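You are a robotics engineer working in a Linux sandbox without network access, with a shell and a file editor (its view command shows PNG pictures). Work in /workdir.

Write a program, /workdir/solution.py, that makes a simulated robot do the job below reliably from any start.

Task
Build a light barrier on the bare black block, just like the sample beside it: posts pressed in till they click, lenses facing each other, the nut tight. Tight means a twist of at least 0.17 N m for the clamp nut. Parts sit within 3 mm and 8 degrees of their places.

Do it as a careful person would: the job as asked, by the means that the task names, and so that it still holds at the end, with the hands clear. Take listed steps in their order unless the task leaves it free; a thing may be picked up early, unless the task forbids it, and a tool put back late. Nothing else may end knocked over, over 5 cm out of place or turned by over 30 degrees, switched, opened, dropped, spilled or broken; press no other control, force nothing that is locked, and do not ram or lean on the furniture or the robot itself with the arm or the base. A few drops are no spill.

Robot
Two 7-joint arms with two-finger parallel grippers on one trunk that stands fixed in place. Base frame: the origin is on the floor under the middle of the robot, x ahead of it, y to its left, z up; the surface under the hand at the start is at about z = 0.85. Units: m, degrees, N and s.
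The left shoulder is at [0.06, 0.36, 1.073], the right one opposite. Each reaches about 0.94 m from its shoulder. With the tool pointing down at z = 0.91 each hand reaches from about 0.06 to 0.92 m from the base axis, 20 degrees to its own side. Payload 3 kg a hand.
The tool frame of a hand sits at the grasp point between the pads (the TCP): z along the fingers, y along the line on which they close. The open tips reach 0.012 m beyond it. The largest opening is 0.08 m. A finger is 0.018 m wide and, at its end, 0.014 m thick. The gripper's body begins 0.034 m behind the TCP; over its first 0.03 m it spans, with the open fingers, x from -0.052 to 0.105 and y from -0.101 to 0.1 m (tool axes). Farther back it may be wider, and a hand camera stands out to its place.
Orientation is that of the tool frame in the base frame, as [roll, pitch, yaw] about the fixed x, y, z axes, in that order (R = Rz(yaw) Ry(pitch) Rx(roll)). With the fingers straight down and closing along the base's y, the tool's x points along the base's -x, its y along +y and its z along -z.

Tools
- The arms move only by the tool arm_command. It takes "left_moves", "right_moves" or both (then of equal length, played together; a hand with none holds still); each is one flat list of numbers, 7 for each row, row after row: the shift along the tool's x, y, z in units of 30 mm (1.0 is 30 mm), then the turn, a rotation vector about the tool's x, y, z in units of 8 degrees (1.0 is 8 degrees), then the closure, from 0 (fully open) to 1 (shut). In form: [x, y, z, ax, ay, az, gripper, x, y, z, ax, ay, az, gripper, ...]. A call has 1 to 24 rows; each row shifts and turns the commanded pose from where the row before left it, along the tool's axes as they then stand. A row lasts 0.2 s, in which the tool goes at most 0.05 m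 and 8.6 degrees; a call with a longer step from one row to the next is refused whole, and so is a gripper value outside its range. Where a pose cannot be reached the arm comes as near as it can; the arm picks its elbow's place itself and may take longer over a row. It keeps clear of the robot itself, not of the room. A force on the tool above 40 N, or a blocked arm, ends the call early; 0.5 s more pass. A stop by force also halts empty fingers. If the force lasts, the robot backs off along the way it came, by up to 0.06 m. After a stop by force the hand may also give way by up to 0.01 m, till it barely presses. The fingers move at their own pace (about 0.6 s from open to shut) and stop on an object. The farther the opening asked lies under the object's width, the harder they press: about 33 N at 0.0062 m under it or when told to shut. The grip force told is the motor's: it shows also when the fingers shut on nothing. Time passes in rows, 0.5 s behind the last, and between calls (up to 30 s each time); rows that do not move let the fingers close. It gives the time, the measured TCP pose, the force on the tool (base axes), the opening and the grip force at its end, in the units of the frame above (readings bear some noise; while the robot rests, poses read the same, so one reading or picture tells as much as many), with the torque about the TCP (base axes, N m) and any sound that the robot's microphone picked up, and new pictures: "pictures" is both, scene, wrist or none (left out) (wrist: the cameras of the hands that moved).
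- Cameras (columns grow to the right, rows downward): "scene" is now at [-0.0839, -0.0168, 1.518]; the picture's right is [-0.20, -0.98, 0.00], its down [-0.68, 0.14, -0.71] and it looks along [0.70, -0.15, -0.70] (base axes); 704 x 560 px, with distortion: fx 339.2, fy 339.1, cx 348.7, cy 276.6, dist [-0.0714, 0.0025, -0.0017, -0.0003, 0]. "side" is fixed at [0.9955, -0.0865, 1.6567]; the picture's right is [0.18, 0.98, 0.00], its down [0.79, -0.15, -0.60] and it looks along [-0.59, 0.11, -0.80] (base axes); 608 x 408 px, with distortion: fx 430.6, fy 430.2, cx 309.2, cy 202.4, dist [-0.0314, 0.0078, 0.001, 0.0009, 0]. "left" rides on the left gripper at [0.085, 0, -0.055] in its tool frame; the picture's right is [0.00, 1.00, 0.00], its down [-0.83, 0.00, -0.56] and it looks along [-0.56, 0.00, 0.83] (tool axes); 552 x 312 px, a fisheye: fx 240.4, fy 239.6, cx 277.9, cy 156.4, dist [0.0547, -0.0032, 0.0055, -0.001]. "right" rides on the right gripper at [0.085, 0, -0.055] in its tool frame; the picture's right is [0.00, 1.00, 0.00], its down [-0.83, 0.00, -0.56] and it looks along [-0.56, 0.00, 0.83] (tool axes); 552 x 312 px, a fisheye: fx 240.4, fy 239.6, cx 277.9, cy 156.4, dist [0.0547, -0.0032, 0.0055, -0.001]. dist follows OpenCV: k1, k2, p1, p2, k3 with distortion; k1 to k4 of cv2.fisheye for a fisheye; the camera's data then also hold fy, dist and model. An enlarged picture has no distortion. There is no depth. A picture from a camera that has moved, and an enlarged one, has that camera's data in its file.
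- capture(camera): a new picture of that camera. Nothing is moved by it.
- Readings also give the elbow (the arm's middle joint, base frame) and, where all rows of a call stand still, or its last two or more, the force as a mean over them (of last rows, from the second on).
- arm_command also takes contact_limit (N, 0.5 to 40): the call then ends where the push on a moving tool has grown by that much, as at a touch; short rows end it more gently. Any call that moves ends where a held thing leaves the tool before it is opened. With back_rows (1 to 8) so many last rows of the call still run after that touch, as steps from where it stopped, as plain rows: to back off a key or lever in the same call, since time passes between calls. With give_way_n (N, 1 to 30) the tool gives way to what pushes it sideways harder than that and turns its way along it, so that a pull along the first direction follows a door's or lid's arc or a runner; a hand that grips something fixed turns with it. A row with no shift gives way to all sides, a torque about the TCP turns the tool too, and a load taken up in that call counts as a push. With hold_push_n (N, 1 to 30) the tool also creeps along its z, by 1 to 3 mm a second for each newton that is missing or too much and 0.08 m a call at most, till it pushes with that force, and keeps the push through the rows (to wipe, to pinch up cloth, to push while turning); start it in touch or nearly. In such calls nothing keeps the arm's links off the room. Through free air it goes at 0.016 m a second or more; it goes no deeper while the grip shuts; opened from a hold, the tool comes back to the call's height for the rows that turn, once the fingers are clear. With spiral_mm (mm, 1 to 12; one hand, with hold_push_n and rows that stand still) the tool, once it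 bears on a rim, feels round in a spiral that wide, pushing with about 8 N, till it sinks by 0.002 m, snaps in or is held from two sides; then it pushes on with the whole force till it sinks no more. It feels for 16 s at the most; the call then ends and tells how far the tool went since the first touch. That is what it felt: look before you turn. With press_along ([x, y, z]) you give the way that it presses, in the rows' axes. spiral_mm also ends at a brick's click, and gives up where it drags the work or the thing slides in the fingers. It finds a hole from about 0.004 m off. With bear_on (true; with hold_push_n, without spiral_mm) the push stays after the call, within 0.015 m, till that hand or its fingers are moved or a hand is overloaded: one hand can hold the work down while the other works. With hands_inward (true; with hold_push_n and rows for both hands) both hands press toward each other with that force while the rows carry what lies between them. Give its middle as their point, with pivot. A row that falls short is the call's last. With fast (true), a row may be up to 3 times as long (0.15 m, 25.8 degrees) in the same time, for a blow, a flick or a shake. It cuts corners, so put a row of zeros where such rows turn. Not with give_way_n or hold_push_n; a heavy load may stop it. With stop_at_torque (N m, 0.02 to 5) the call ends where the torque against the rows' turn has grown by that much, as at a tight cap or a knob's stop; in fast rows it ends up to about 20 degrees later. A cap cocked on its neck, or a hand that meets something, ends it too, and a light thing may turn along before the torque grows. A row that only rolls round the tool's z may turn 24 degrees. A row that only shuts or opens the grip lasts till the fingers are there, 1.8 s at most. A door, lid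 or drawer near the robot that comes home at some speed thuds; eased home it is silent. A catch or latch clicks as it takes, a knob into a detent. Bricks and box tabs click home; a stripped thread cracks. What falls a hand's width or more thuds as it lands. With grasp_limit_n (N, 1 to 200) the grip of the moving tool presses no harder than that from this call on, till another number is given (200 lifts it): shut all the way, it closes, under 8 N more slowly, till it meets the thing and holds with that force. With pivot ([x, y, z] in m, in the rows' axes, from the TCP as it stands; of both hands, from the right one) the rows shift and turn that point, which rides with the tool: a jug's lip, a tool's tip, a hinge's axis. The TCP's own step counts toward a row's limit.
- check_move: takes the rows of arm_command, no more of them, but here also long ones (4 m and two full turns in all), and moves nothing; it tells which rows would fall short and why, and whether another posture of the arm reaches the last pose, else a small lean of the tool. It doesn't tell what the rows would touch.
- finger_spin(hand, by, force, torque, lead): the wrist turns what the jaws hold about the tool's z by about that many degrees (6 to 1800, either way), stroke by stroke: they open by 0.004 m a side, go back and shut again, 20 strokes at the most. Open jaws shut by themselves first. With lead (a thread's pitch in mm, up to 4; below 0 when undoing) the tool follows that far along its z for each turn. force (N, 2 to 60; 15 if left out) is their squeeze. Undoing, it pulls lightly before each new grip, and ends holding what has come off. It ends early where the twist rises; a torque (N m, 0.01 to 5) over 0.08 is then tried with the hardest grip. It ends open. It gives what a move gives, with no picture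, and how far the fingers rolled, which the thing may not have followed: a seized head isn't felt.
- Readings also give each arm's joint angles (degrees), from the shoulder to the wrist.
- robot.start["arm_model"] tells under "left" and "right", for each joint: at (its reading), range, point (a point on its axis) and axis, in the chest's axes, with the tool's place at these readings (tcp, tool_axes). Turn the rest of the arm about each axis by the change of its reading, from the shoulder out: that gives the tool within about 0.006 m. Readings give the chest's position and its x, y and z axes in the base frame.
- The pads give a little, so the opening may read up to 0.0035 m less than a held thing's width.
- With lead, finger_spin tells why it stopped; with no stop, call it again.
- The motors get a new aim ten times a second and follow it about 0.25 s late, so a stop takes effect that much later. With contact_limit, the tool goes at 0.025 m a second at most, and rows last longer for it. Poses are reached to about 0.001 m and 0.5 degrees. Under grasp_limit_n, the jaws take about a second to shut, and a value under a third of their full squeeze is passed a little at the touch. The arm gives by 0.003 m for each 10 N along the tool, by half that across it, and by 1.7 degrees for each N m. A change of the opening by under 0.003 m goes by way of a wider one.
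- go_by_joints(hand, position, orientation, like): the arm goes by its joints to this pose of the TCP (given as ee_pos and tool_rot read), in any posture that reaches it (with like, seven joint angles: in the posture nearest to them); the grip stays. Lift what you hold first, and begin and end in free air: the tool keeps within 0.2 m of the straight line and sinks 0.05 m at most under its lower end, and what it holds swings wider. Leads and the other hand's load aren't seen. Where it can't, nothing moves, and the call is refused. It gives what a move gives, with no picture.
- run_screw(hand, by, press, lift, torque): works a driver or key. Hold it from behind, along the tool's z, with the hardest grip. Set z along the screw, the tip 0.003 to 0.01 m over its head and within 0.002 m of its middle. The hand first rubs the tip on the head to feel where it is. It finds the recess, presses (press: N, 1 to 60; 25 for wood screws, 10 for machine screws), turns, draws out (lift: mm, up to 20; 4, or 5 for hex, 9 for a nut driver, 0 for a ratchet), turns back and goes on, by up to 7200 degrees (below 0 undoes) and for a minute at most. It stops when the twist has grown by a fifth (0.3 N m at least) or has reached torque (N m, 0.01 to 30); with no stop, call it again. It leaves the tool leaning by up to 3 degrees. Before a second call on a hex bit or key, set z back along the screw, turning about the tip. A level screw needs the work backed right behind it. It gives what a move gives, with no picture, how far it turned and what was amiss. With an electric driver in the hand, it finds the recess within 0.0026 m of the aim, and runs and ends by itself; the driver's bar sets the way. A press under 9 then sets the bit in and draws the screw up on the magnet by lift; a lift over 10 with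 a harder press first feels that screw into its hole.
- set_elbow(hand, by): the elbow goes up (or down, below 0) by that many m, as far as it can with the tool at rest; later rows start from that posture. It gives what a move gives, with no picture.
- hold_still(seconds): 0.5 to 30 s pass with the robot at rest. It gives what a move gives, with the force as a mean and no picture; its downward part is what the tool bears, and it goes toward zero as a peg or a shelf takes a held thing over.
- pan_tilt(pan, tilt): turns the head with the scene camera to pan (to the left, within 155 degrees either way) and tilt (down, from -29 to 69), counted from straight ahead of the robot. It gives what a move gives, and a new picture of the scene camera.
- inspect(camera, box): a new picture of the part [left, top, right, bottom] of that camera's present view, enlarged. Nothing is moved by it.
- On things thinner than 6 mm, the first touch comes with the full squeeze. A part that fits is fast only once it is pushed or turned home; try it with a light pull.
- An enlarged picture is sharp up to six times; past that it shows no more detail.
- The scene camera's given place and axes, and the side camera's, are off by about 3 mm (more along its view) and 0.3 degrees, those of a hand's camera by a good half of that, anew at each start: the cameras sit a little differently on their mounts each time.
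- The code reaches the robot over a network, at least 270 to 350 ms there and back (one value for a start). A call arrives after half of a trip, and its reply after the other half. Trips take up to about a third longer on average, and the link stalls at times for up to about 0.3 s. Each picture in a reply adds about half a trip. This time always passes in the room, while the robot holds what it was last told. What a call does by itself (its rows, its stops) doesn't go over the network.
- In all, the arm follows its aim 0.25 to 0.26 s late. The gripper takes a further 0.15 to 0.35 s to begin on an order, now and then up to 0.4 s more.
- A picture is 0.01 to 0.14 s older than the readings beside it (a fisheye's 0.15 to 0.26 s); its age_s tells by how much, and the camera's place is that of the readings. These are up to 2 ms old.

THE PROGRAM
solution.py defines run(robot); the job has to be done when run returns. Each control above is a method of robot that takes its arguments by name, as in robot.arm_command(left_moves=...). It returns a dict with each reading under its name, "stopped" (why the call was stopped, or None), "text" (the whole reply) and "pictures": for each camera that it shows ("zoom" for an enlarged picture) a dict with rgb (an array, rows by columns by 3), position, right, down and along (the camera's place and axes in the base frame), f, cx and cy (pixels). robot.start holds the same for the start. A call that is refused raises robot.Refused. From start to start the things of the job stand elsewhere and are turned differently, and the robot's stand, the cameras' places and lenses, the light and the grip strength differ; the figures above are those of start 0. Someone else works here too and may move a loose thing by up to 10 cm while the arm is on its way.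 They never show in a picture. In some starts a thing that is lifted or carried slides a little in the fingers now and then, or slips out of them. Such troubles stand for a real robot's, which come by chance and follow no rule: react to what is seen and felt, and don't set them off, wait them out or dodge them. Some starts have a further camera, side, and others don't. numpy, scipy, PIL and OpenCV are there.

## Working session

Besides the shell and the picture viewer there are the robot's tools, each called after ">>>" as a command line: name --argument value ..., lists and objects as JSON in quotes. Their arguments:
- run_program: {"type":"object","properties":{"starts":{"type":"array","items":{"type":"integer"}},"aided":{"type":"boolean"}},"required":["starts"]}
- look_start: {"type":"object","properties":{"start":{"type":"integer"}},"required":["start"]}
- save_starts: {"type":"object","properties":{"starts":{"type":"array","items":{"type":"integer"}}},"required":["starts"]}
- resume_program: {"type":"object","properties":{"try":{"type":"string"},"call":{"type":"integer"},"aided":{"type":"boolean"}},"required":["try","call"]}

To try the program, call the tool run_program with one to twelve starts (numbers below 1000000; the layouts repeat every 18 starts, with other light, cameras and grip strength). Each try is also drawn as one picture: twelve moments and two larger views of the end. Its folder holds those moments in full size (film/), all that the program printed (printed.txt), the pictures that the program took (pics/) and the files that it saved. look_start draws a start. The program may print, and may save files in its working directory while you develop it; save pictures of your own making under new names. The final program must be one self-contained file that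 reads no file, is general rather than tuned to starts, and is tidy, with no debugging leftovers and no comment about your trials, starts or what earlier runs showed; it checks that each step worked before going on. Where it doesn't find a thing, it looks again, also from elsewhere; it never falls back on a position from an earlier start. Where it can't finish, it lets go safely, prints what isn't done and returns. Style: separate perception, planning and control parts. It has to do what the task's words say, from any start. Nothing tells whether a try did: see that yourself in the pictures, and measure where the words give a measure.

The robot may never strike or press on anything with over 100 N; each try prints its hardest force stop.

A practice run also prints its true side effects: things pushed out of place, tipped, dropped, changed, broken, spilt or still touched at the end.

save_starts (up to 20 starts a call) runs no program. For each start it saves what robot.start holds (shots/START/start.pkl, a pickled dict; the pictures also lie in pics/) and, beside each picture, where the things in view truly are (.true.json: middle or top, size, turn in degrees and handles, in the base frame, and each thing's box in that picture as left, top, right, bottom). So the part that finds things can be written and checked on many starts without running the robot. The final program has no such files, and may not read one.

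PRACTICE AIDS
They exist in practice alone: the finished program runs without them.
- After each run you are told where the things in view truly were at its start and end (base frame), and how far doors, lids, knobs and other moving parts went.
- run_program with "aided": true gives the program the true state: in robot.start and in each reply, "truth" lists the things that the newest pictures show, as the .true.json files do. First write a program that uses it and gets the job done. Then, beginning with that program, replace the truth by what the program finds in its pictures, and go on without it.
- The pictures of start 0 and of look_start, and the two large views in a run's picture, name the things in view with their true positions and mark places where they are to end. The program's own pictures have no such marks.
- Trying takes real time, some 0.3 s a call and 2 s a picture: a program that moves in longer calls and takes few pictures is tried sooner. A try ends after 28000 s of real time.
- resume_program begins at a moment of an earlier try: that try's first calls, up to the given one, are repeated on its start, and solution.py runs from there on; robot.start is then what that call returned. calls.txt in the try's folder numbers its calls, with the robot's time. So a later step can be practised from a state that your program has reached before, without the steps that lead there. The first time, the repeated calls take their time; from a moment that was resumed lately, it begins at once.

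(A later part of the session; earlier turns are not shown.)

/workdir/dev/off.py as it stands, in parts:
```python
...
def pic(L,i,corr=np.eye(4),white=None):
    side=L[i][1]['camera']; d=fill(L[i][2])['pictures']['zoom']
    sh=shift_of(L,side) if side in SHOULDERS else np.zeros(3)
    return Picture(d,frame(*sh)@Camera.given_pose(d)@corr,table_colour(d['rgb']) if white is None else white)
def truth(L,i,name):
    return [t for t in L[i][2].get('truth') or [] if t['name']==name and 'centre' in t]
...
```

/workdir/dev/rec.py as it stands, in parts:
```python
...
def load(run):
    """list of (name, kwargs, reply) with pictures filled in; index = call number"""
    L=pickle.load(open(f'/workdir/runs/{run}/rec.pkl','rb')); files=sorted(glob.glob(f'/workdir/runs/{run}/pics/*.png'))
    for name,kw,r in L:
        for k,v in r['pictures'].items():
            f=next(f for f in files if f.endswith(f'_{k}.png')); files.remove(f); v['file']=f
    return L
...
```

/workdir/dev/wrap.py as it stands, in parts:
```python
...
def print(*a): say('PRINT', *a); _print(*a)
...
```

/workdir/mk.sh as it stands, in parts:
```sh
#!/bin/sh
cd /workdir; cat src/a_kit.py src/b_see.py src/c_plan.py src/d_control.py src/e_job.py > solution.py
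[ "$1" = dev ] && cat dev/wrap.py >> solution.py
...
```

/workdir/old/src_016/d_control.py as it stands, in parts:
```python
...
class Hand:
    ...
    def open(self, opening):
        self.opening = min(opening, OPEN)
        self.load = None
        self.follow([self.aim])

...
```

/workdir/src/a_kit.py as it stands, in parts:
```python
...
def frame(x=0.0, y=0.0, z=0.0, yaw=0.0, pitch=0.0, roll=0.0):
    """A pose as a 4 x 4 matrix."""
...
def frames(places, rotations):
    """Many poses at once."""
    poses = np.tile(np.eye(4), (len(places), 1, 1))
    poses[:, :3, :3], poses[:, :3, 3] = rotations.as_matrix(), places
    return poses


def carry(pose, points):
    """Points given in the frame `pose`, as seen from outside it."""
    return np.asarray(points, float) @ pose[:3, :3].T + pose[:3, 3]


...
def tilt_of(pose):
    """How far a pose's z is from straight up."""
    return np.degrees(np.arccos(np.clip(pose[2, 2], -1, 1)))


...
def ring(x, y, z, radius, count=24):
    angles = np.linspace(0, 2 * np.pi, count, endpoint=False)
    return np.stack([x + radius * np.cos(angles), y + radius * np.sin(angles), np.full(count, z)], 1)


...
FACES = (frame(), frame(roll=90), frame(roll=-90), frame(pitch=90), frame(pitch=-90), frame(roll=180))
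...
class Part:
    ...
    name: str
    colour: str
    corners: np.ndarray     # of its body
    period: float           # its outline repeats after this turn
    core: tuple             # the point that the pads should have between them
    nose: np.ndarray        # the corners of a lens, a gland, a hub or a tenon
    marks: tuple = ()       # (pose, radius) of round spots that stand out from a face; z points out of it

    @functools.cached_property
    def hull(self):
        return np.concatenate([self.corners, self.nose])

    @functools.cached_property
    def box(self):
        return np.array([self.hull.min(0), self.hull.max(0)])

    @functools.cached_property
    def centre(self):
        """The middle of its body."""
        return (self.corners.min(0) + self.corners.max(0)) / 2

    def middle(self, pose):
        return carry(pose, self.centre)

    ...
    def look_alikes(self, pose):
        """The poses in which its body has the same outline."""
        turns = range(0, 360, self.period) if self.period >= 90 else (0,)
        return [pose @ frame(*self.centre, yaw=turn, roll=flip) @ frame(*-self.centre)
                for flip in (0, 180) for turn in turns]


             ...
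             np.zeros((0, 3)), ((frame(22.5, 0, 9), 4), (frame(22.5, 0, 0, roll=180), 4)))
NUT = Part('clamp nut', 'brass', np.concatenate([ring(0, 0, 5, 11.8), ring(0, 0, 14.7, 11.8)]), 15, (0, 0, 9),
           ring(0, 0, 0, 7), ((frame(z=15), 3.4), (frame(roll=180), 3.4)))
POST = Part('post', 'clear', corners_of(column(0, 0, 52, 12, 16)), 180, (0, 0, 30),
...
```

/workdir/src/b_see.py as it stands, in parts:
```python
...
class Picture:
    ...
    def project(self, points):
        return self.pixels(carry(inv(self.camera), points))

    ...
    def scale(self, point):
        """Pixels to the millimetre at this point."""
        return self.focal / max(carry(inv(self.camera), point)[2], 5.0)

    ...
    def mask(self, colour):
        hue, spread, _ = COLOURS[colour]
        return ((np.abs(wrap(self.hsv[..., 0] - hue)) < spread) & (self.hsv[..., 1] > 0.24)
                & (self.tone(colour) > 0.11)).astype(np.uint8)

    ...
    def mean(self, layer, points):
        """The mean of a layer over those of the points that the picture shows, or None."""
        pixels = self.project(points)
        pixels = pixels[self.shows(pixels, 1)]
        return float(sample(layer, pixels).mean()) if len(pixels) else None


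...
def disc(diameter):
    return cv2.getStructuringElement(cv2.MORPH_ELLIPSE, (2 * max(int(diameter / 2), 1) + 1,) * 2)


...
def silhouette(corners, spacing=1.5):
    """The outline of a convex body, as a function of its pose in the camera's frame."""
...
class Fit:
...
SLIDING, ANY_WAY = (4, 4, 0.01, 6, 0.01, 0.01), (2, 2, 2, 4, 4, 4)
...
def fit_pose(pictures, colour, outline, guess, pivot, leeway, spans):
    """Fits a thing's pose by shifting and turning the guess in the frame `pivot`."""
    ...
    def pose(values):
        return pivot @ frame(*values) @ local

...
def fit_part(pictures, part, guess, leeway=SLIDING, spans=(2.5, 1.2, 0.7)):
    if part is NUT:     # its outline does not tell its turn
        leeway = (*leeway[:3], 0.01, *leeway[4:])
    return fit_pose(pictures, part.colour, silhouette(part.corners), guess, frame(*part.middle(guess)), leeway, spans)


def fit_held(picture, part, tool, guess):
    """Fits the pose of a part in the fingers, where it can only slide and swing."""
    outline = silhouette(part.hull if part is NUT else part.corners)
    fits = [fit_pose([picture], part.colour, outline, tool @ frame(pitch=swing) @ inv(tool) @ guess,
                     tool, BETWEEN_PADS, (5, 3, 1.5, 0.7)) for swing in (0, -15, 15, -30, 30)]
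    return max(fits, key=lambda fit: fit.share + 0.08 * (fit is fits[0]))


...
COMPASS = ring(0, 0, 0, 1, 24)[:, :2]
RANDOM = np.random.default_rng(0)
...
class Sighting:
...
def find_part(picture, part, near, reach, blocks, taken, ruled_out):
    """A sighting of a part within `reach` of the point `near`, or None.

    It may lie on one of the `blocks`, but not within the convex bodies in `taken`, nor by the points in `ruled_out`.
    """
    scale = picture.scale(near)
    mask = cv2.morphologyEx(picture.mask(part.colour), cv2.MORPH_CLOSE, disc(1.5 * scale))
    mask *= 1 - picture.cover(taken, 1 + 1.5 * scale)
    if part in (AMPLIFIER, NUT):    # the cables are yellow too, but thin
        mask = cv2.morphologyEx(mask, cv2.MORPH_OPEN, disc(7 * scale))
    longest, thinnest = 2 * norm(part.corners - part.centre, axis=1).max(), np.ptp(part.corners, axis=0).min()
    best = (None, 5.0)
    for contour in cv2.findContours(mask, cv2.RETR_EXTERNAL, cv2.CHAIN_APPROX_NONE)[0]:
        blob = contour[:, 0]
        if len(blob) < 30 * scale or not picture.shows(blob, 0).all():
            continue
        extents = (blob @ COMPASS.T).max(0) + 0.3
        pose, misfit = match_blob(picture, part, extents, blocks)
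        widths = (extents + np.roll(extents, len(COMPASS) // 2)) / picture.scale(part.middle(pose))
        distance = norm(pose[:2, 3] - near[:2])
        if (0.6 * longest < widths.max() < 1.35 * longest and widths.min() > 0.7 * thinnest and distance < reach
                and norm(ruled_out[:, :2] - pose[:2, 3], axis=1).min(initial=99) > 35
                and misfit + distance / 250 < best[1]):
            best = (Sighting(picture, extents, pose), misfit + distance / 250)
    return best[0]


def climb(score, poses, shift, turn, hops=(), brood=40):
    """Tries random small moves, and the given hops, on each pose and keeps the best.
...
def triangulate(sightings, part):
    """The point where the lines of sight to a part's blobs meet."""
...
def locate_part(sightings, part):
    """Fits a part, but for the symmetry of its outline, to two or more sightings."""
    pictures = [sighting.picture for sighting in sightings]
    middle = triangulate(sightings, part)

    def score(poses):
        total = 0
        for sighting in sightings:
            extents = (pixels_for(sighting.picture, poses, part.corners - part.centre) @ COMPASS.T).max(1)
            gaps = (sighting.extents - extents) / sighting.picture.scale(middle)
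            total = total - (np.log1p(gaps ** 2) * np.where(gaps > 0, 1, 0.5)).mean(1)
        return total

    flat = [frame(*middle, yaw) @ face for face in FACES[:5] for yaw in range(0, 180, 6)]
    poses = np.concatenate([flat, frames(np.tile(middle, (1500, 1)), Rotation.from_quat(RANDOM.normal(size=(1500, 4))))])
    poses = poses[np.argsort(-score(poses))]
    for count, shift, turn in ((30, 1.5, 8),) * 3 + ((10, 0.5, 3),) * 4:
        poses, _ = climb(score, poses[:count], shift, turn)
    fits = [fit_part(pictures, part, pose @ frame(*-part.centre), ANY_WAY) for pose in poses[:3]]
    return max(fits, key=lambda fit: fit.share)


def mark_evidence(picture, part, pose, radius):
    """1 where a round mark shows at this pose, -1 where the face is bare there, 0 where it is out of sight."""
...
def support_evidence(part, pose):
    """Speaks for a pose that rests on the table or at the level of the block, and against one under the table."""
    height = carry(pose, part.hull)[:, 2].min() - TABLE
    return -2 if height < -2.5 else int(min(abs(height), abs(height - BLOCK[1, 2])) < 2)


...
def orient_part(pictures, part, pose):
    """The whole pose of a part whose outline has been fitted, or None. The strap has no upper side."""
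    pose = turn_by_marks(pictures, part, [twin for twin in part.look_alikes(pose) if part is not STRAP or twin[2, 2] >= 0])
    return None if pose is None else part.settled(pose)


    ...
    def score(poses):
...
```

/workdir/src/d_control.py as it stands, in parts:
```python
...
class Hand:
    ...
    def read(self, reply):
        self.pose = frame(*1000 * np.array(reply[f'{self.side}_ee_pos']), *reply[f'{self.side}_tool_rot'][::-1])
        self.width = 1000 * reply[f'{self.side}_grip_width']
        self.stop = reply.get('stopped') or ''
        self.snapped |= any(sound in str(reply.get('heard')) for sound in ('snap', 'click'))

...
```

```bash
cd /workdir/dev && cat > t_tq.py <<'E'
import pickle,sys,numpy as np
for s in sys.argv[1:]:
    L=pickle.load(open(f'../runs/{s}/rec.pkl','rb')); out=[]
    for i,(n,kw,r) in enumerate(L):
        if kw.get('stop_at_torque',0)>0.1:
            side=next(k[:-6] for k in kw if k.endswith('_moves'))
            g=lambda j:L[j][2][side+'_wrist_torque'][2]
            out.append(f"{kw['stop_at_torque']}:{g(i-2):.2f}/{g(i-1):.2f}>{g(i):.2f}{'S' if r.get('stopped') else '-'}({g(i+1):.2f}) F{r[side+'_grasp_force']:.0f}")
    print(s,' | '.join(out[:12]))
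    if s==sys.argv[1]: print([r['stopped'] for n,kw,r in L if kw.get('stop_at_torque',0)>0.1])
E
python3 t_tq.py 020_start2 020_start4 020_start6 020_start9 020_start15 020_start10 019_start1 019_start4
```

```text
020_start2 0.28:0.03/0.03>-0.12S(0.00) F41 | 0.28:0.00/-0.05>-0.10S(0.03) F41
['stopped in row 8 (right hand): the torque grew by the amount asked; the commanded pose is now the measured one', 'stopped in row 5 (right hand): the torque grew by the amount asked; the commanded pose is now the measured one']
020_start4 0.28:0.00/0.02>0.26-(0.00) F24 | 0.28:0.02/0.03>-0.10S(0.00) F23
020_start6 0.28:0.00/0.05>0.02S(0.01) F40 | 0.28:0.04/0.01>-0.13S(-0.02) F40 | 0.28:-0.02/-0.02>-0.12S(0.02) F40 | 0.28:0.01/0.04>-0.07S(-0.01) F40 | 0.25:-0.01/0.03>-0.09S(0.00) F40 | 0.25:-0.02/-0.01>-0.12S(0.01) F40 | 0.22:0.01/0.06>-0.19S(0.02) F40
020_start9 0.28:0.01/0.04>-0.08S(-0.01) F34 | 0.28:-0.02/0.03>-0.03S(-0.02) F34
020_start15 0.28:0.00/0.02>-0.03S(0.00) F43 | 0.28:0.04/0.03>-0.19S(0.00) F43
020_start10 0.28:-0.01/0.01>0.16-(-0.01) F23 | 0.28:0.02/-0.02>-0.03-(-0.03) F23 | 0.28:-0.02/-0.05>-0.06-(0.02) F24 | 0.28:0.01/-0.05>-0.01-(-0.04) F23 | 0.25:-0.03/-0.06>-0.04S(0.01) F23 | 0.25:0.01/-0.03>0.04S(0.00) F23 | 0.22:-0.05/-0.01>-0.04S(-0.03) F23 | 0.22:0.01/0.00>0.01S(0.00) F23 | 0.28:0.00/-0.02>0.02-(-0.02) F23 | 0.28:0.01/-0.01>0.04-(0.01) F23 | 0.28:-0.01/0.03>0.03-(-0.04) F23 | 0.28:0.02/0.01>0.04-(0.01) F23
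019_start1 
019_start4 
```

```bash
cd /workdir && grep -n "" runs/020_start3/log.txt | sed -n '/#9[0-9] /,/#165 /p' | cut -c1-190 | head -90; cat dev/t_loc.py; cat dev/t_fell.py
```

```text
61: 167.8 #91     {} stopped in row 7 (right hand): the held thing left the tool; the commanded pose is now the measured one []
62: 167.8 #91 TROUBLE insert the clamp nut slipped out of the fingers
63: 167.8 #91 PRINT Trying again: the clamp nut slipped out of the fingers.
64: 181.2 #99 survey red[ 734.4 -112.4] blue[ 668.6 -197. ] brass[461.7 -42.6]
65: 188.8 #103 locate_part brass n2 0.80 tilt 2
66: 188.8 #103 examine_part brass face 5 tilt 180 err [ 0.5 -0.1  0.4] -6.2 tilt 180
67: 188.8 #103 plan_step clamp nut right cost 28.0 lean 22 tilt 55 at [ 4.   0.  -2.5] RELAY
68: 219.3 #106 fit_part brass [-1.1  0.3 -0.   0.  -0.  -0. ] 0.60 err [-0.6  0.2  0.4] -6.2 tilt 180
69: 222.2 #108 fit_part brass [-0.3  0.1  0.  -0.   0.   0. ] 0.72 err [-0.9  0.3  0.4] -6.2 tilt 180
70: 229.5 #114 pick done
71: 235.2 #117 fit_held brass [-0.3  0.3  0.3  0.   0.2 -0.2] 0.83 err [-0.4  0.4 -0.4] 6.3 tilt 103
72: 235.2 #117 examine_load w21.9 true-off [-0.3  0.8 -0. ] 6.1 tilt 103
73: 240.6 #120 set_down done
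74: 249.0 #124 locate_part brass n2 0.57 tilt 12
75: 257.3 #127 locate_part brass n3 0.47 tilt 170
76: 257.3 #127 examine_part brass face 0 tilt 10 err [ 1.4 -0.4 -3.1] -6.2 tilt 90
77: 257.3 #127 plan_step clamp nut right cost 2.8 lean 0 tilt 0 at [ 0.  0. 15.] 
78: 261.0 #129 can_reach NO
79: 261.0 #129 TROUBLE pick the right arm cannot take the clamp nut that way
80: 261.0 #129 PRINT Trying again: the right arm cannot take the clamp nut that way.
81: 268.7 #133 locate_part brass n2 0.55 tilt 129
82: 276.9 #136 locate_part brass n3 0.51 tilt 7
83: 276.9 #136 examine_part brass face 0 tilt 7 err [ 1.8 -0.5 -2.7] 2.5 tilt 90
84: 276.9 #136 plan_step clamp nut right cost 2.8 lean 0 tilt 0 at [ 0.  0. 15.] 
85: 285.8 #139 can_reach NO
86: 285.8 #139 TROUBLE pick the right arm cannot take the clamp nut that way
87: 285.8 #139 PRINT Trying again: the right arm cannot take the clamp nut that way.
88: 294.5 #143 locate_part brass n2 0.53 tilt 49
89: 302.6 #146 locate_part brass n3 0.51 tilt 171
90: 302.6 #146 examine_part brass face 0 tilt 9 err [ 1.5 -0.5 -2.9] 1.3 tilt 90
91: 302.6 #146 plan_step clamp nut right cost 3.1 lean 0 tilt 0 at [ 0.   0.  16.5] 
92: 310.9 #149 can_reach NO
93: 310.9 #149 TROUBLE pick the right arm cannot take the clamp nut that way
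94: 310.9 #149 PRINT Trying again: the right arm cannot take the clamp nut that way.
95: 318.9 #153 locate_part brass n2 0.55 tilt 167
96: 327.1 #156 locate_part brass n3 0.47 tilt 171
97: 327.1 #156 examine_part brass face 0 tilt 9 err [ 1.6 -0.4 -2.8] 7.4 tilt 90
98: 327.1 #156 plan_step clamp nut right cost 3.1 lean 0 tilt 0 at [ 0.   0.  16.5] 
99: 331.8 #158 can_reach NO
100: 331.8 #158 TROUBLE pick the right arm cannot take the clamp nut that way
101: 331.8 #158 PRINT Trying again: the right arm cannot take the clamp nut that way.
102: 338.5 #162 locate_part brass n2 0.53 tilt 132
103: 346.8 #165 locate_part brass n3 0.51 tilt 8
from t_fell import *
for c in cases():
    part=c['part']
    if part is POST: continue
    taken=[carry(c['S']@s,p.corners) for p,s in CLAMP+tuple(zip(HEADS,HEAD_SEATS)) if p.colour==part.colour or {p,part}=={NUT,AMPLIFIER}]
    S=[find_part(p,part,c['c']+[8,8,0],60,taken,np.zeros((0,3))) for p in c['P']]
    print(c['run'][4:],part.colour,'t%.0f'%c['tilt'],[s is not None for s in S] if None in S else '',end=' ')
    S=[s for s in S if s]
    for sub in list(itertools.combinations(S,2))+[S]:
        t0=time.time(); f=locate_part(sub,part); A=part.look_alikes(f.pose); P=[s.picture for s in sub]
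        ev=sorted(round(support_evidence(part,q)+sum(mark_evidence(p,part,q@m,r) for p in P for m,r in part.marks),1) for q in A)[::-1][:2]
        Q=turn_by_marks(P,part,A)
        if Q is None: print('| %.2f ?? %s'%(f.share,ev),end=' ')
        else: print('| %.2f e%.1f t%.0f m%.1f'%(f.share,norm(carry(Q,part.box.mean(0))-c['c']),tilt_of(Q),ev[0]-ev[1]),end=' ')
    print('%.1fs'%(time.time()-t0))
from off import *
def cases(runs='017'):
    out=[]
    for d in sorted(glob.glob(f'/workdir/runs/{runs}_*')):
        run=d.split('/')[-1]; txt=open(d+'/log.txt').read(); L=None
        for m in re.finditer(r'FELL (.*?) (\[.*?\]) (\S+) (\S+) from \[(.*?)\]((?:\n.*VIEW.*)+)',txt):
            L=L or load(run); CAL,B,S,H=pickle.load(open(d+'/cal.pkl','rb'))
            idx=[int(i) for i in re.findall(r'#(\d+) VIEW',m[6])]; side=L[idx[0]][1]['camera']
            part=next(p for p in TNAME if p.name==m[1])
            out.append(dict(run=run,L=L,idx=idx,part=part,c=np.array(eval(m[2]))*1e3,yaw=float(m[3]),tilt=float(m[4]),side=side,B=B,S=S,H=H,drop=np.array(m[5].split(),float),
                P=[pic(L,i,CAL[side][1],CAL[side][2]) for i in idx]))
    return out
if __name__=='__main__':
    ims=[]
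    for c in cases():
        if c['part'] is POST or (c['tilt']==0 and c['part'] is not NUT): continue
        for i,p in zip(c['idx'],c['P']):
            u=p.project(c['c']); r=p.scale(c['c'])*(22 if c['part'] is not AMPLIFIER else 34); im=c['L'][i][2]['pictures']['zoom']['rgb'][...,::-1]
            M=np.array([[1,0,r-u[0]],[0,1,r-u[1]]])*130/r; im=cv2.warpAffine(im,M,(260,260),flags=cv2.INTER_CUBIC)
            cv2.putText(im,f"{c['run'][9:]} t{c['tilt']:.0f}",(3,14),0,0.5,(255,0,255),2); ims.append(im)
    while len(ims)%6: ims.append(ims[0]*0)
    cv2.imwrite('/workdir/pics/a.png',np.vstack([np.hstack(ims[i:i+6]) for i in range(0,len(ims),6)]))
```

```bash
cd /workdir && cp -r src old/src_020 && python3 - <<'E'
import re
def sub(f,a,b,n=1):
    s=open(f).read(); assert s.count(a)>=1,(f,a); assert n==0 or s.count(a)==n,(f,a,s.count(a)); open(f,'w').write(s.replace(a,b))
sub('src/a_kit.py','''    @functools.cached_property
    def box(self):''','''    @functools.cached_property
    def coloured(self):
        """The corners of what has its colour. Of the noses, only the nut's hub has."""
        return self.hull if self.colour == 'brass' else self.corners

    @functools.cached_property
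    def box(self):''')
sub('src/b_see.py',"silhouette(part.corners), guess, frame(*part.middle(guess)), leeway, spans)","silhouette(part.coloured), guess, frame(*part.middle(guess)), leeway, spans)")
sub('src/b_see.py',"outline = silhouette(part.hull if part is NUT else part.corners)","outline = silhouette(part.coloured)")
sub('src/b_see.py',"poses, part.corners - part.centre) @ COMPASS.T","poses, part.coloured - part.centre) @ COMPASS.T")
sub('src/b_see.py',"for face in FACES[:5] for yaw in range(0, 180, 6)]","for face in FACES for yaw in range(0, 180, 6)]")
E
cat > dev/t_nut.py <<'E'
from off import *
def corr_of(run,side):
    v=[l for l in open(f'/workdir/runs/{run}/log.txt') if 'fit_camera_mount' in l][side=='left']
    return frame(*np.array(v.split('[')[1].split(']')[0].split(),float)/[1,1,1,10,10,10])
if __name__=='__main__':
    run='020_start3'; L=load(run)
    for idx in ([101,103],[122,124],[122,124,127],[124,127],[131,133],[131,133,136],[141,143],[141,143,146],[151,153]):
        P=[pic(L,i,corr_of(run,L[i][1]['camera'])) for i in idx]
        t=truth(L,idx[0],'clamp nut')[0]; c=np.array(t['centre'])*1e3
        S=[find_part(p,NUT,c,60,[],[],NOWHERE) for p in P]
        f=locate_part(S,NUT); A=NUT.look_alikes(f.pose)
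        ev=[round(support_evidence(NUT,q)+sum(mark_evidence(p,NUT,q@m,r) for p in P for m,r in NUT.marks),1) for q in A]
        sh=[round(fit_part(P,NUT,q,ANY_WAY).share,2) for q in A]
        Q=orient_part(P,NUT,f.pose)
        print(idx,'%.2f tilt %.0f'%(f.share,tilt_of(f.pose)),ev,sh,None if Q is None else (round(tilt_of(Q)),carry(Q,NUT.box.mean(0))-c),t.get('tilt'))
E
cd dev; timeout 300 python3 t_nut.py
```

```text
[101, 103] 0.82 tilt 2 [0.0, 3.0] [np.float64(0.82), np.float64(0.82)] (180, array([ 0.48, -0.09,  0.35])) 180
[122, 124] 0.59 tilt 112 [0.8, 1.8] [np.float64(0.6), np.float64(0.55)] (68, array([ 3.85, -1.11, -0.75])) 90
[122, 124, 127] 0.46 tilt 12 [-0.1, -2.5] [np.float64(0.49), np.float64(0.47)] (12, array([ 1.53, -0.18, -3.02])) 90
[124, 127] 0.60 tilt 122 [3.0, 3.0] [np.float64(0.6), np.float64(0.52)] None 90
[131, 133] 0.60 tilt 111 [1.0, 1.8] [np.float64(0.6), np.float64(0.54)] None 90
[131, 133, 136] 0.52 tilt 8 [-0.1, -2.2] [np.float64(0.51), np.float64(0.52)] (8, array([ 1.75, -0.31, -2.72])) 90
[141, 143] 0.57 tilt 113 [0.6, 1.6] [np.float64(0.57), np.float64(0.51)] (67, array([ 3.76, -1.15, -0.48])) 90
[141, 143, 146] 0.49 tilt 10 [-0.4, -1.8] [np.float64(0.5), np.float64(0.48)] (10, array([ 1.44, -0.52, -2.9 ])) 90
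[151, 153] 0.56 tilt 114 [0.7, 1.7] [np.float64(0.53), np.float64(0.56)] (66, array([ 3.79, -1.25, -0.52])) 90
```

```bash
cd /workdir/dev && cat > t_nut2.py <<'E'
from t_nut import *
run='020_start3'; L=load(run); idx=[122,124,127,133,101,103]
P=[pic(L,i,corr_of(run,L[i][1]['camera'])) for i in idx]
t=truth(L,122,'clamp nut')[0]; c=np.array(t['centre'])*1e3; print(t)
best=max((fit_part(P[:4],NUT,frame(*c,y,90)@frame(z=-7.35),ANY_WAY) for y in range(0,360,15)),key=lambda f:f.share); print(best.share,best.values,best.pose)
ims=[]
for i,p in zip(idx,P):
    c=np.array(truth(L,i,'clamp nut')[0]['centre'])*1e3
    u=p.project(c); r=p.scale(c)*20; im=L[i][2]['pictures']['zoom']['rgb'][...,::-1]; k=230/r
    M=np.array([[1,0,r-u[0]],[0,1,r-u[1]]])*k; im=cv2.warpAffine(im,M,(460,460),flags=cv2.INTER_CUBIC)
    s=find_part(p,NUT,c,60,[],[],NOWHERE)
    m=cv2.warpAffine(p.mask('brass'),M,(460,460)); cv2.drawContours(im,cv2.findContours(m,cv2.RETR_LIST,1)[0],-1,(255,255,0),1)
    if i>110:
        for q in (p.project(carry(best.pose,NUT.hull))-u+r)*k: cv2.circle(im,tuple(q.astype(int)),2,(255,0,255),-1)
    ims.append(im)
cv2.imwrite('/workdir/pics/a.png',np.vstack([np.hstack(ims[i:i+3]) for i in (0,3)]))
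E
timeout 300 python3 t_nut2.py
```

```text
{'name': 'clamp nut', 'centre': [0.457, -0.039, 0.862], 'size': [0.024, 0.024, 0.015], 'yaw': -124.0, 'tilt': 90, 'foot_top_z': [0.845, 0.879]}
0.6699029126213593 [ 0.04  0.85  0.06 -0.   -0.51 -1.29] [[  0.01   0.5    0.87 450.68]
 [ -0.02   0.87  -0.5  -34.47]
 [ -1.    -0.02   0.02 861.88]
 [  0.     0.     0.     1.  ]]
```

View /workdir/pics/a.png

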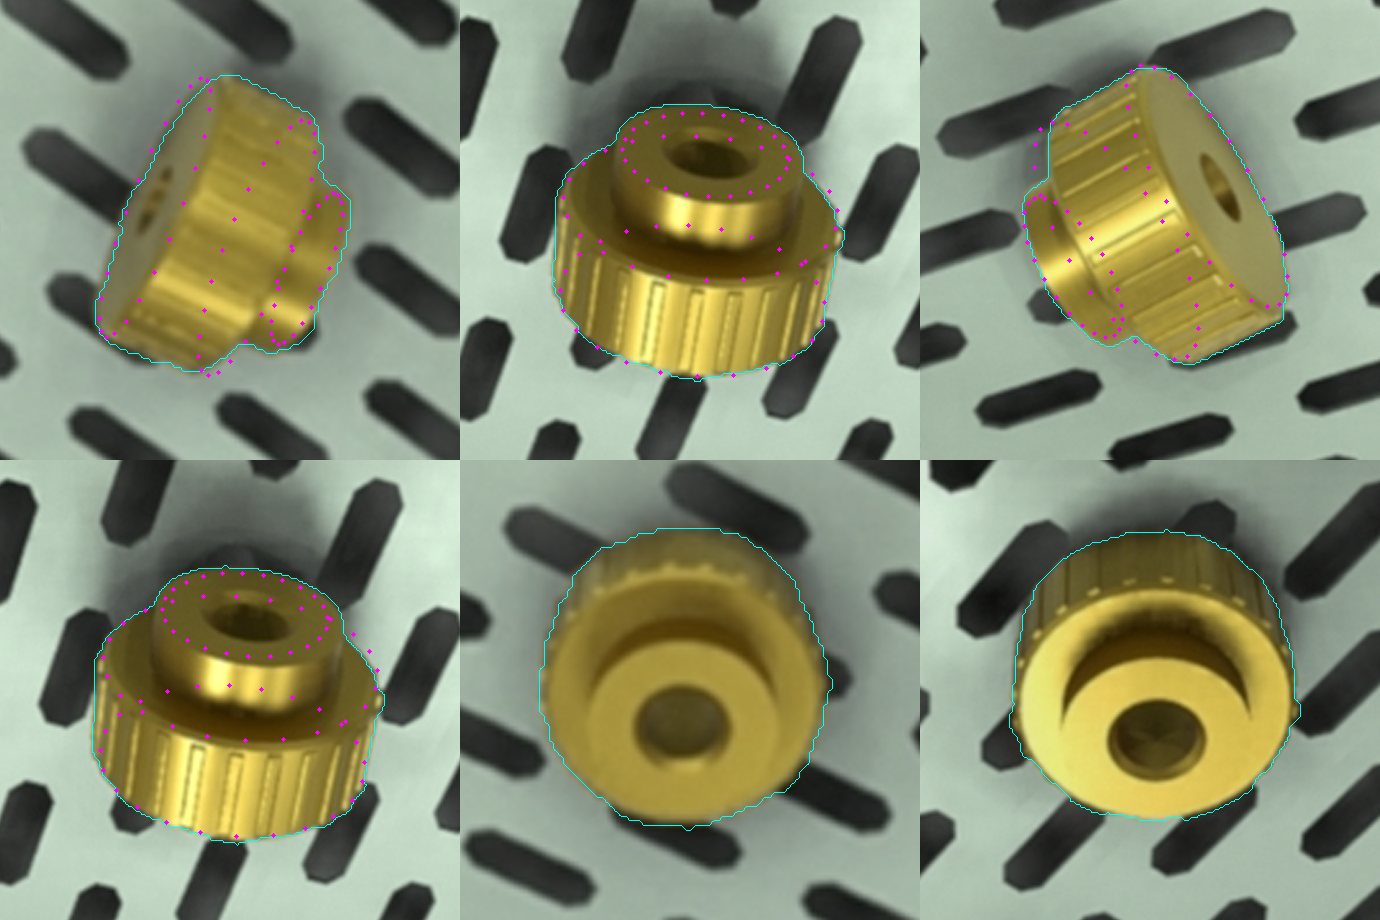

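```bash
cd /workdir/dev && cat > t_nut3.py <<'E'
from t_nut import *
from scipy.optimize import least_squares
run='020_start3'; L=load(run); idx=[122,124,127,131,133,136]
P=[pic(L,i,corr_of(run,L[i][1]['camera'])) for i in idx]
t=truth(L,122,'clamp nut')[0]; c=np.array(t['centre'])*1e3
best=max((fit_part(P[:4],NUT,frame(*c,y,90)@frame(z=-7.35),ANY_WAY) for y in range(0,360,15)),key=lambda f:f.share)
C=ring(0,0,0,1,72)[:,:2]; E=[]
for p in P:
    tone=p.tone('brass'); m=np.uint8(tone>0.16); u=p.project(c)
    cs=[k for k in cv2.findContours(m,cv2.RETR_EXTERNAL,1)[0] if cv2.pointPolygonTest(k,tuple(u),False)>0][0][:,0]
    E.append((cs@C.T).max(0)+0.3)
def model(v):
    R,z0,z1,b,r,h=v; return np.concatenate([ring(0,0,z0+b,R,48),ring(0,0,z1-b,R,48),ring(0,0,z0,R-b,48),ring(0,0,z1,R-b,48),ring(0,0,0,r,48)])
def res(x):
    T=best.pose@frame(*x[:3],0,*x[3:5]); M=carry(T,model(x[5:]))
    return np.concatenate([((p.project(M)@C.T).max(0)-e)/p.scale(c) for p,e in zip(P,E)]+[[(x[8]-0.6)*0.3]])
r=least_squares(res,[0,0,0,0,0,12,6,15,0.6,7,0]); print(r.x,np.std(r.fun),np.std(res(np.array([0,0,0,0,0,11.8,5,14.7,0,7,0]))))
E
timeout 300 python3 t_nut3.py
```

```text
[-0.45  0.23 -0.37  2.04  3.13 12.36  5.93 15.22  0.7   7.53  0.  ] 0.19127664182325976 0.4153307483691308
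```

```bash
cd /workdir && sed -i 's/ring(0, 0, 5, 11.8), ring(0, 0, 14.7, 11.8)/ring(0, 0, 6.4, 11.9), ring(0, 0, 14.7, 11.9)/; s/ring(0, 0, 0, 7), ((frame(z=15)/ring(0, 0, 0, 7.2), ((frame(z=15)/' src/a_kit.py && cd dev && timeout 300 python3 t_nut.py
```

```text
[101, 103] 0.64 tilt 5 [0.0, 3.0] [np.float64(0.63), np.float64(0.63)] (180, array([ 0.58, -0.01,  0.35])) 180
[122, 124] 0.63 tilt 114 [1.0, 1.6] [np.float64(0.64), np.float64(0.55)] None 90
[122, 124, 127] 0.44 tilt 4 [0.7, 0.0] [np.float64(0.44), np.float64(0.42)] None 90
[124, 127] 0.62 tilt 125 [3.0, 3.0] [np.float64(0.64), np.float64(0.65)] None 90
[131, 133] 0.58 tilt 114 [0.8, 1.4] [np.float64(0.56), np.float64(0.54)] None 90
[131, 133, 136] 0.50 tilt 178 [-1.4, 0.0] [np.float64(0.51), np.float64(0.49)] (0, array([ 1.7 , -0.58, -4.65])) 90
[141, 143] 0.61 tilt 115 [0.5, 1.3] [np.float64(0.6), np.float64(0.56)] None 90
[141, 143, 146] 0.51 tilt 177 [-0.1, 1.2] [np.float64(0.51), np.float64(0.51)] (0, array([ 1.56, -0.63, -4.65])) 90
[151, 153] 0.59 tilt 116 [0.7, 1.4] [np.float64(0.58), np.float64(0.61)] None 90
```

```bash
cd /workdir && python3 - <<'E'
def sub(f,a,b,n=1):
    s=open(f).read(); assert s.count(a)>=1,(f,a); assert n==0 or s.count(a)==n,(f,a,s.count(a)); open(f,'w').write(s.replace(a,b))
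sub('src/b_see.py',"        mask = cv2.morphologyEx(mask, cv2.MORPH_OPEN, disc(7 * scale))","        mask *= cv2.dilate(cv2.morphologyEx(mask, cv2.MORPH_OPEN, disc(7 * scale)), disc(4 * scale))")
E
cd dev; timeout 300 python3 t_nut.py; cat > t_nut4.py <<'E'
from t_nut import *
sets=[]
for run in sorted(glob.glob('/workdir/runs/020_*')):
    run=run.split('/')[-1]; L=load(run)
    for m in re.finditer(r'#(\d+) locate_part brass n2',open(f'/workdir/runs/{run}/log.txt').read()):
        j=int(m[1]); i=max(k for k in range(j) if L[k][0]=='inspect')
        if run=='020_start3' and j>125: continue
        t=truth(L,j,'clamp nut')
        if not t: continue
        P=[pic(L,k,corr_of(run,L[k][1]['camera'])) for k in (i,j)]; c=np.array(t[0]['centre'])*1e3; tilt=t[0].get('tilt',0)
        sets.append((P,frame(*c,-30,tilt)@frame(z=-7.5),tilt))
print([s[2] for s in sets])
for R,z0,z1 in ((11.8,5,14.7),(11.8,6.4,14.7),(11.9,6.4,14.7),(11.8,6,15),(12,6,15),(12,6.4,14.7),(12.1,6.4,14.6),(11.7,6,15),(12,5.5,14.7)):
    N=replace(NUT,corners=np.concatenate([ring(0,0,z0,R),ring(0,0,z1,R)]))
    sh=[fit_pose(P,'brass',silhouette(N.coloured),g,frame(*N.middle(g)),(2,2,2,.01,4,4),(2.5,1.2,0.7)).share for P,g,_ in sets]
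    print(R,z0,z1,np.round(sh,2),np.mean(sh).round(3))
E
timeout 500 python3 t_nut4.py
```

```text
[101, 103] 0.66 tilt 5 [0.0, 3.0] [np.float64(0.63), np.float64(0.63)] (180, array([ 0.58, -0.  ,  0.35])) 180
[122, 124] 0.62 tilt 115 [0.9, 1.5] [np.float64(0.63), np.float64(0.55)] None 90
[122, 124, 127] 0.47 tilt 3 [0.8, -1.2] [np.float64(0.47), np.float64(0.41)] (0, array([ 1.83, -0.47, -4.65])) 90
[124, 127] 0.59 tilt 125 [3.0, 3.0] [np.float64(0.58), np.float64(0.62)] None 90
[131, 133] 0.58 tilt 114 [0.9, 1.5] [np.float64(0.56), np.float64(0.57)] None 90
[131, 133, 136] 0.54 tilt 178 [0.0, 0.5] [np.float64(0.48), np.float64(0.51)] None 90
[141, 143] 0.59 tilt 116 [0.5, 1.2] [np.float64(0.61), np.float64(0.57)] None 90
[141, 143, 146] 0.49 tilt 3 [0.9, -0.1] [np.float64(0.51), np.float64(0.51)] (0, array([ 1.72, -0.68, -4.65])) 90
[151, 153] 0.50 tilt 127 [1.1, 1.0] [np.float64(0.5), np.float64(0.48)] None 90
[0, 0, 0, 0, 180, 90, 0, 0, 0]
11.8 5 14.7 [0.85 0.92 0.88 0.88 0.83 0.6  0.89 0.85 0.93] 0.849
11.8 6.4 14.7 [0.69 0.69 0.65 0.64 0.63 0.61 0.74 0.59 0.63] 0.652
11.9 6.4 14.7 [0.74 0.84 0.7  0.72 0.71 0.61 0.9  0.61 0.72] 0.728
11.8 6 15 [0.77 0.9  0.76 0.72 0.73 0.62 0.89 0.62 0.77] 0.754
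12 6 15 [0.89 0.95 0.9  0.92 0.9  0.64 0.91 0.92 0.92] 0.883
12 6.4 14.7 [0.84 0.95 0.82 0.84 0.84 0.61 0.91 0.73 0.85] 0.822
12.1 6.4 14.6 [0.85 0.96 0.88 0.92 0.89 0.66 0.91 0.82 0.91] 0.866
11.7 6 15 [0.68 0.68 0.67 0.59 0.63 0.64 0.87 0.52 0.7 ] 0.665
12 5.5 14.7 [0.89 0.96 0.92 0.92 0.91 0.67 0.9  0.92 0.92] 0.89
```

```bash
cd /workdir && sed -i 's/ring(0, 0, 6.4, 11.9), ring(0, 0, 14.7, 11.9)/ring(0, 0, 5.8, 12), ring(0, 0, 14.9, 12)/' src/a_kit.py && cd dev && cat > t_nut5.py <<'E'
from t_nut import *
run='020_start3'; L=load(run)
for idx in ([122,124],[122,124,127],[131,133,136]):
    P=[pic(L,i,corr_of(run,L[i][1]['camera'])) for i in idx]
    t=truth(L,idx[0],'clamp nut')[0]; c=np.array(t['centre'])*1e3
    S=[find_part(p,NUT,c,60,[],[],NOWHERE) for p in P]
    f=locate_part(S,NUT); g=fit_part(P,NUT,frame(*c,-30,90)@frame(z=-7.5),ANY_WAY)
    for name,T in (('found',f),('true',g)):
        gaps=[(s.extents-(s.picture.project(carry(T.pose,NUT.coloured))@COMPASS.T).max(0))/s.picture.scale(c) for s in S]
        print(idx,name,'%.2f'%T.share,round(tilt_of(T.pose)),sum((np.log1p(x**2)*np.where(x>0,1,.5)).mean() for x in gaps).round(2),NUT.middle(T.pose)-triangulate(S,NUT))
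E
timeout 300 python3 t_nut5.py
```

```text
[122, 124] found 0.63 112 0.24 [ 1.08 -0.24 -1.41]
[122, 124] true 0.65 89 0.3 [ 1.54 -0.42 -1.38]
[122, 124, 127] found 0.45 9 0.89 [ 0.94 -0.61 -1.35]
[122, 124, 127] true 0.71 88 0.38 [ 1.2  -0.57 -0.61]
[131, 133, 136] found 0.49 3 0.8 [ 0.95 -0.75 -0.74]
[131, 133, 136] true 0.71 90 0.36 [ 1.16 -0.58 -0.65]
```

```bash
cd /workdir && python3 - <<'E'
def sub(f,a,b,n=1):
    s=open(f).read(); assert s.count(a)>=1,(f,a); assert n==0 or s.count(a)==n,(f,a,s.count(a)); open(f,'w').write(s.replace(a,b))
sub('src/b_see.py','''    poses = np.concatenate([flat, frames(np.tile(middle, (1500, 1)), Rotation.from_quat(RANDOM.normal(size=(1500, 4))))])
    poses = poses[np.argsort(-score(poses))]
    for count, shift, turn in ((30, 1.5, 8),) * 3 + ((10, 0.5, 3),) * 4:
        poses, _ = climb(score, poses[:count], shift, turn)
''','''    poses = np.concatenate([flat, frames([middle] * 1500, Rotation.from_quat(RANDOM.normal(size=(1500, 4))))])
    poses, _ = climb(score, poses, 1.5, 0, brood=8)
    for count, shift, turn in ((120, 1.5, 5), (60, 1.5, 8), (30, 1, 6), (30, 1, 4)) + ((10, 0.5, 3),) * 4:
        poses, _ = climb(score, poses[:count], shift, turn)
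''')
sub('dev/t_loc.py',"60,taken,np.zeros((0,3))","60,(c['B'],c['S']),taken,np.zeros((0,3))")
E
cd dev; timeout 300 python3 t_nut.py; timeout 500 python3 t_loc.py
```

```text
[101, 103] 0.88 tilt 178 [3.0, 0.0] [np.float64(0.86), np.float64(0.86)] (180, array([0.67, 0.06, 0.45])) 180
[122, 124] 0.87 tilt 89 [2.3, 2.0] [np.float64(0.86), np.float64(0.68)] None 90
[122, 124, 127] 0.78 tilt 88 [3.0, 2.0] [np.float64(0.78), np.float64(0.63)] (90, array([-0.25,  0.92,  0.  ])) 90
[124, 127] 0.83 tilt 88 [3.0, 2.0] [np.float64(0.83), np.float64(0.57)] (90, array([-0.2 ,  0.73,  0.  ])) 90
[131, 133] 0.84 tilt 89 [2.2, 2.0] [np.float64(0.82), np.float64(0.69)] None 90
[131, 133, 136] 0.81 tilt 89 [3.1, 2.0] [np.float64(0.79), np.float64(0.72)] (90, array([-0.17,  0.86,  0.  ])) 90
[141, 143] 0.83 tilt 89 [2.2, 2.0] [np.float64(0.79), np.float64(0.64)] None 90
[141, 143, 146] 0.84 tilt 89 [3.1, 2.0] [np.float64(0.84), np.float64(0.68)] (90, array([-0.29,  0.75,  0.  ])) 90
[151, 153] 0.83 tilt 89 [1.7, 2.0] [np.float64(0.82), np.float64(0.63)] None 90
start11 red t90  | 0.88 ?? [1.6, 1.0] | 0.95 ?? [0.5, 0.5] | 0.90 e1.0 t89 m1.0 | 0.87 e0.9 t90 m1.0 1.4s
start11 blue t0  | 0.96 ?? [1.0, 1.0] | 0.87 ?? [1.0, 1.0] | 0.83 ?? [1.0, 1.0] | 0.88 e0.4 t0 m1.0 1.5s
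start11 yellow t0  | 0.99 e0.5 t1 m2.0 | 0.87 e0.4 t1 m2.0 | 0.91 e0.3 t0 m2.0 | 0.88 e0.4 t1 m3.0 1.0s
start11 brass t180  | 0.62 ?? [2.0, 2.0] | 0.76 ?? [2.0, 2.0] | 0.88 e0.9 t177 m1.0 | 0.81 e1.0 t176 m1.0 1.8s
start12 red t90  | 0.78 e0.9 t89 m1.4 | 0.89 e0.9 t89 m1.7 | 0.87 e0.6 t90 m1.4 | 0.82 e0.7 t89 m2.1 1.4s
start12 yellow t0  | 0.81 e0.7 t1 m2.0 | 0.88 e0.7 t1 m2.0 | 0.87 e0.8 t0 m2.0 | 0.85 e0.7 t0 m3.0 0.9s
start13 red t90  | 0.89 e0.7 t92 m1.3 | 0.88 e1.0 t90 m2.0 | 0.89 e1.1 t89 m1.5 | 0.90 e0.8 t90 m2.4 1.4s
start13 blue t0  | 0.71 e0.3 t1 m1.7 | 0.84 e0.2 t0 m1.5 | 0.87 ?? [1.8, 1.0] | 0.77 e0.3 t0 m2.4 1.6s
start13 yellow t0  | 0.89 e0.7 t0 m2.0 | 0.99 e1.0 t3 m2.0 | 0.94 e0.9 t1 m2.0 | 0.92 e1.0 t1 m3.0 1.0s
start17 red t0  | 0.88 e0.5 t0 m1.5 | 0.97 e0.6 t0 m1.2 | 0.93 ?? [1.4, 1.0] | 0.92 e0.5 t0 m1.7 1.5s
start17 blue t180  | 0.87 e1.0 t180 m1.4 | 0.86 ?? [3.4, 3.0] | 0.93 e1.0 t180 m1.0 | 0.86 e1.0 t180 m1.4 1.2s
start17 yellow t90  | 0.88 e1.4 t92 m1.0 | 0.76 ?? [2.0, 2.0] | 0.89 e1.1 t90 m1.0 | 0.84 e1.2 t90 m1.0 0.9s
start9 red t0  | 0.95 ?? [1.0, 1.0] | 0.71 ?? [1.0, 0.3] | 0.89 ?? [1.0, 1.0] | 0.89 e0.6 t0 m1.0 1.2s
start9 blue t180  | 0.79 e1.1 t179 m1.0 | 0.83 e1.3 t179 m1.0 | 0.88 ?? [3.1, 3.0] | 0.84 e1.1 t179 m1.0 1.3s
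start9 yellow t0  | 0.84 e0.7 t0 m2.0 | 0.92 e0.7 t1 m2.0 | 0.92 e0.8 t1 m2.0 | 0.89 e0.7 t0 m3.0 1.0s
start9 brass t0  | 0.54 e2.3 t42 m1.1 | 0.74 e1.4 t9 m2.7 | 0.93 e1.1 t3 m2.1 | 0.73 e1.1 t1 m3.4 1.7s
```

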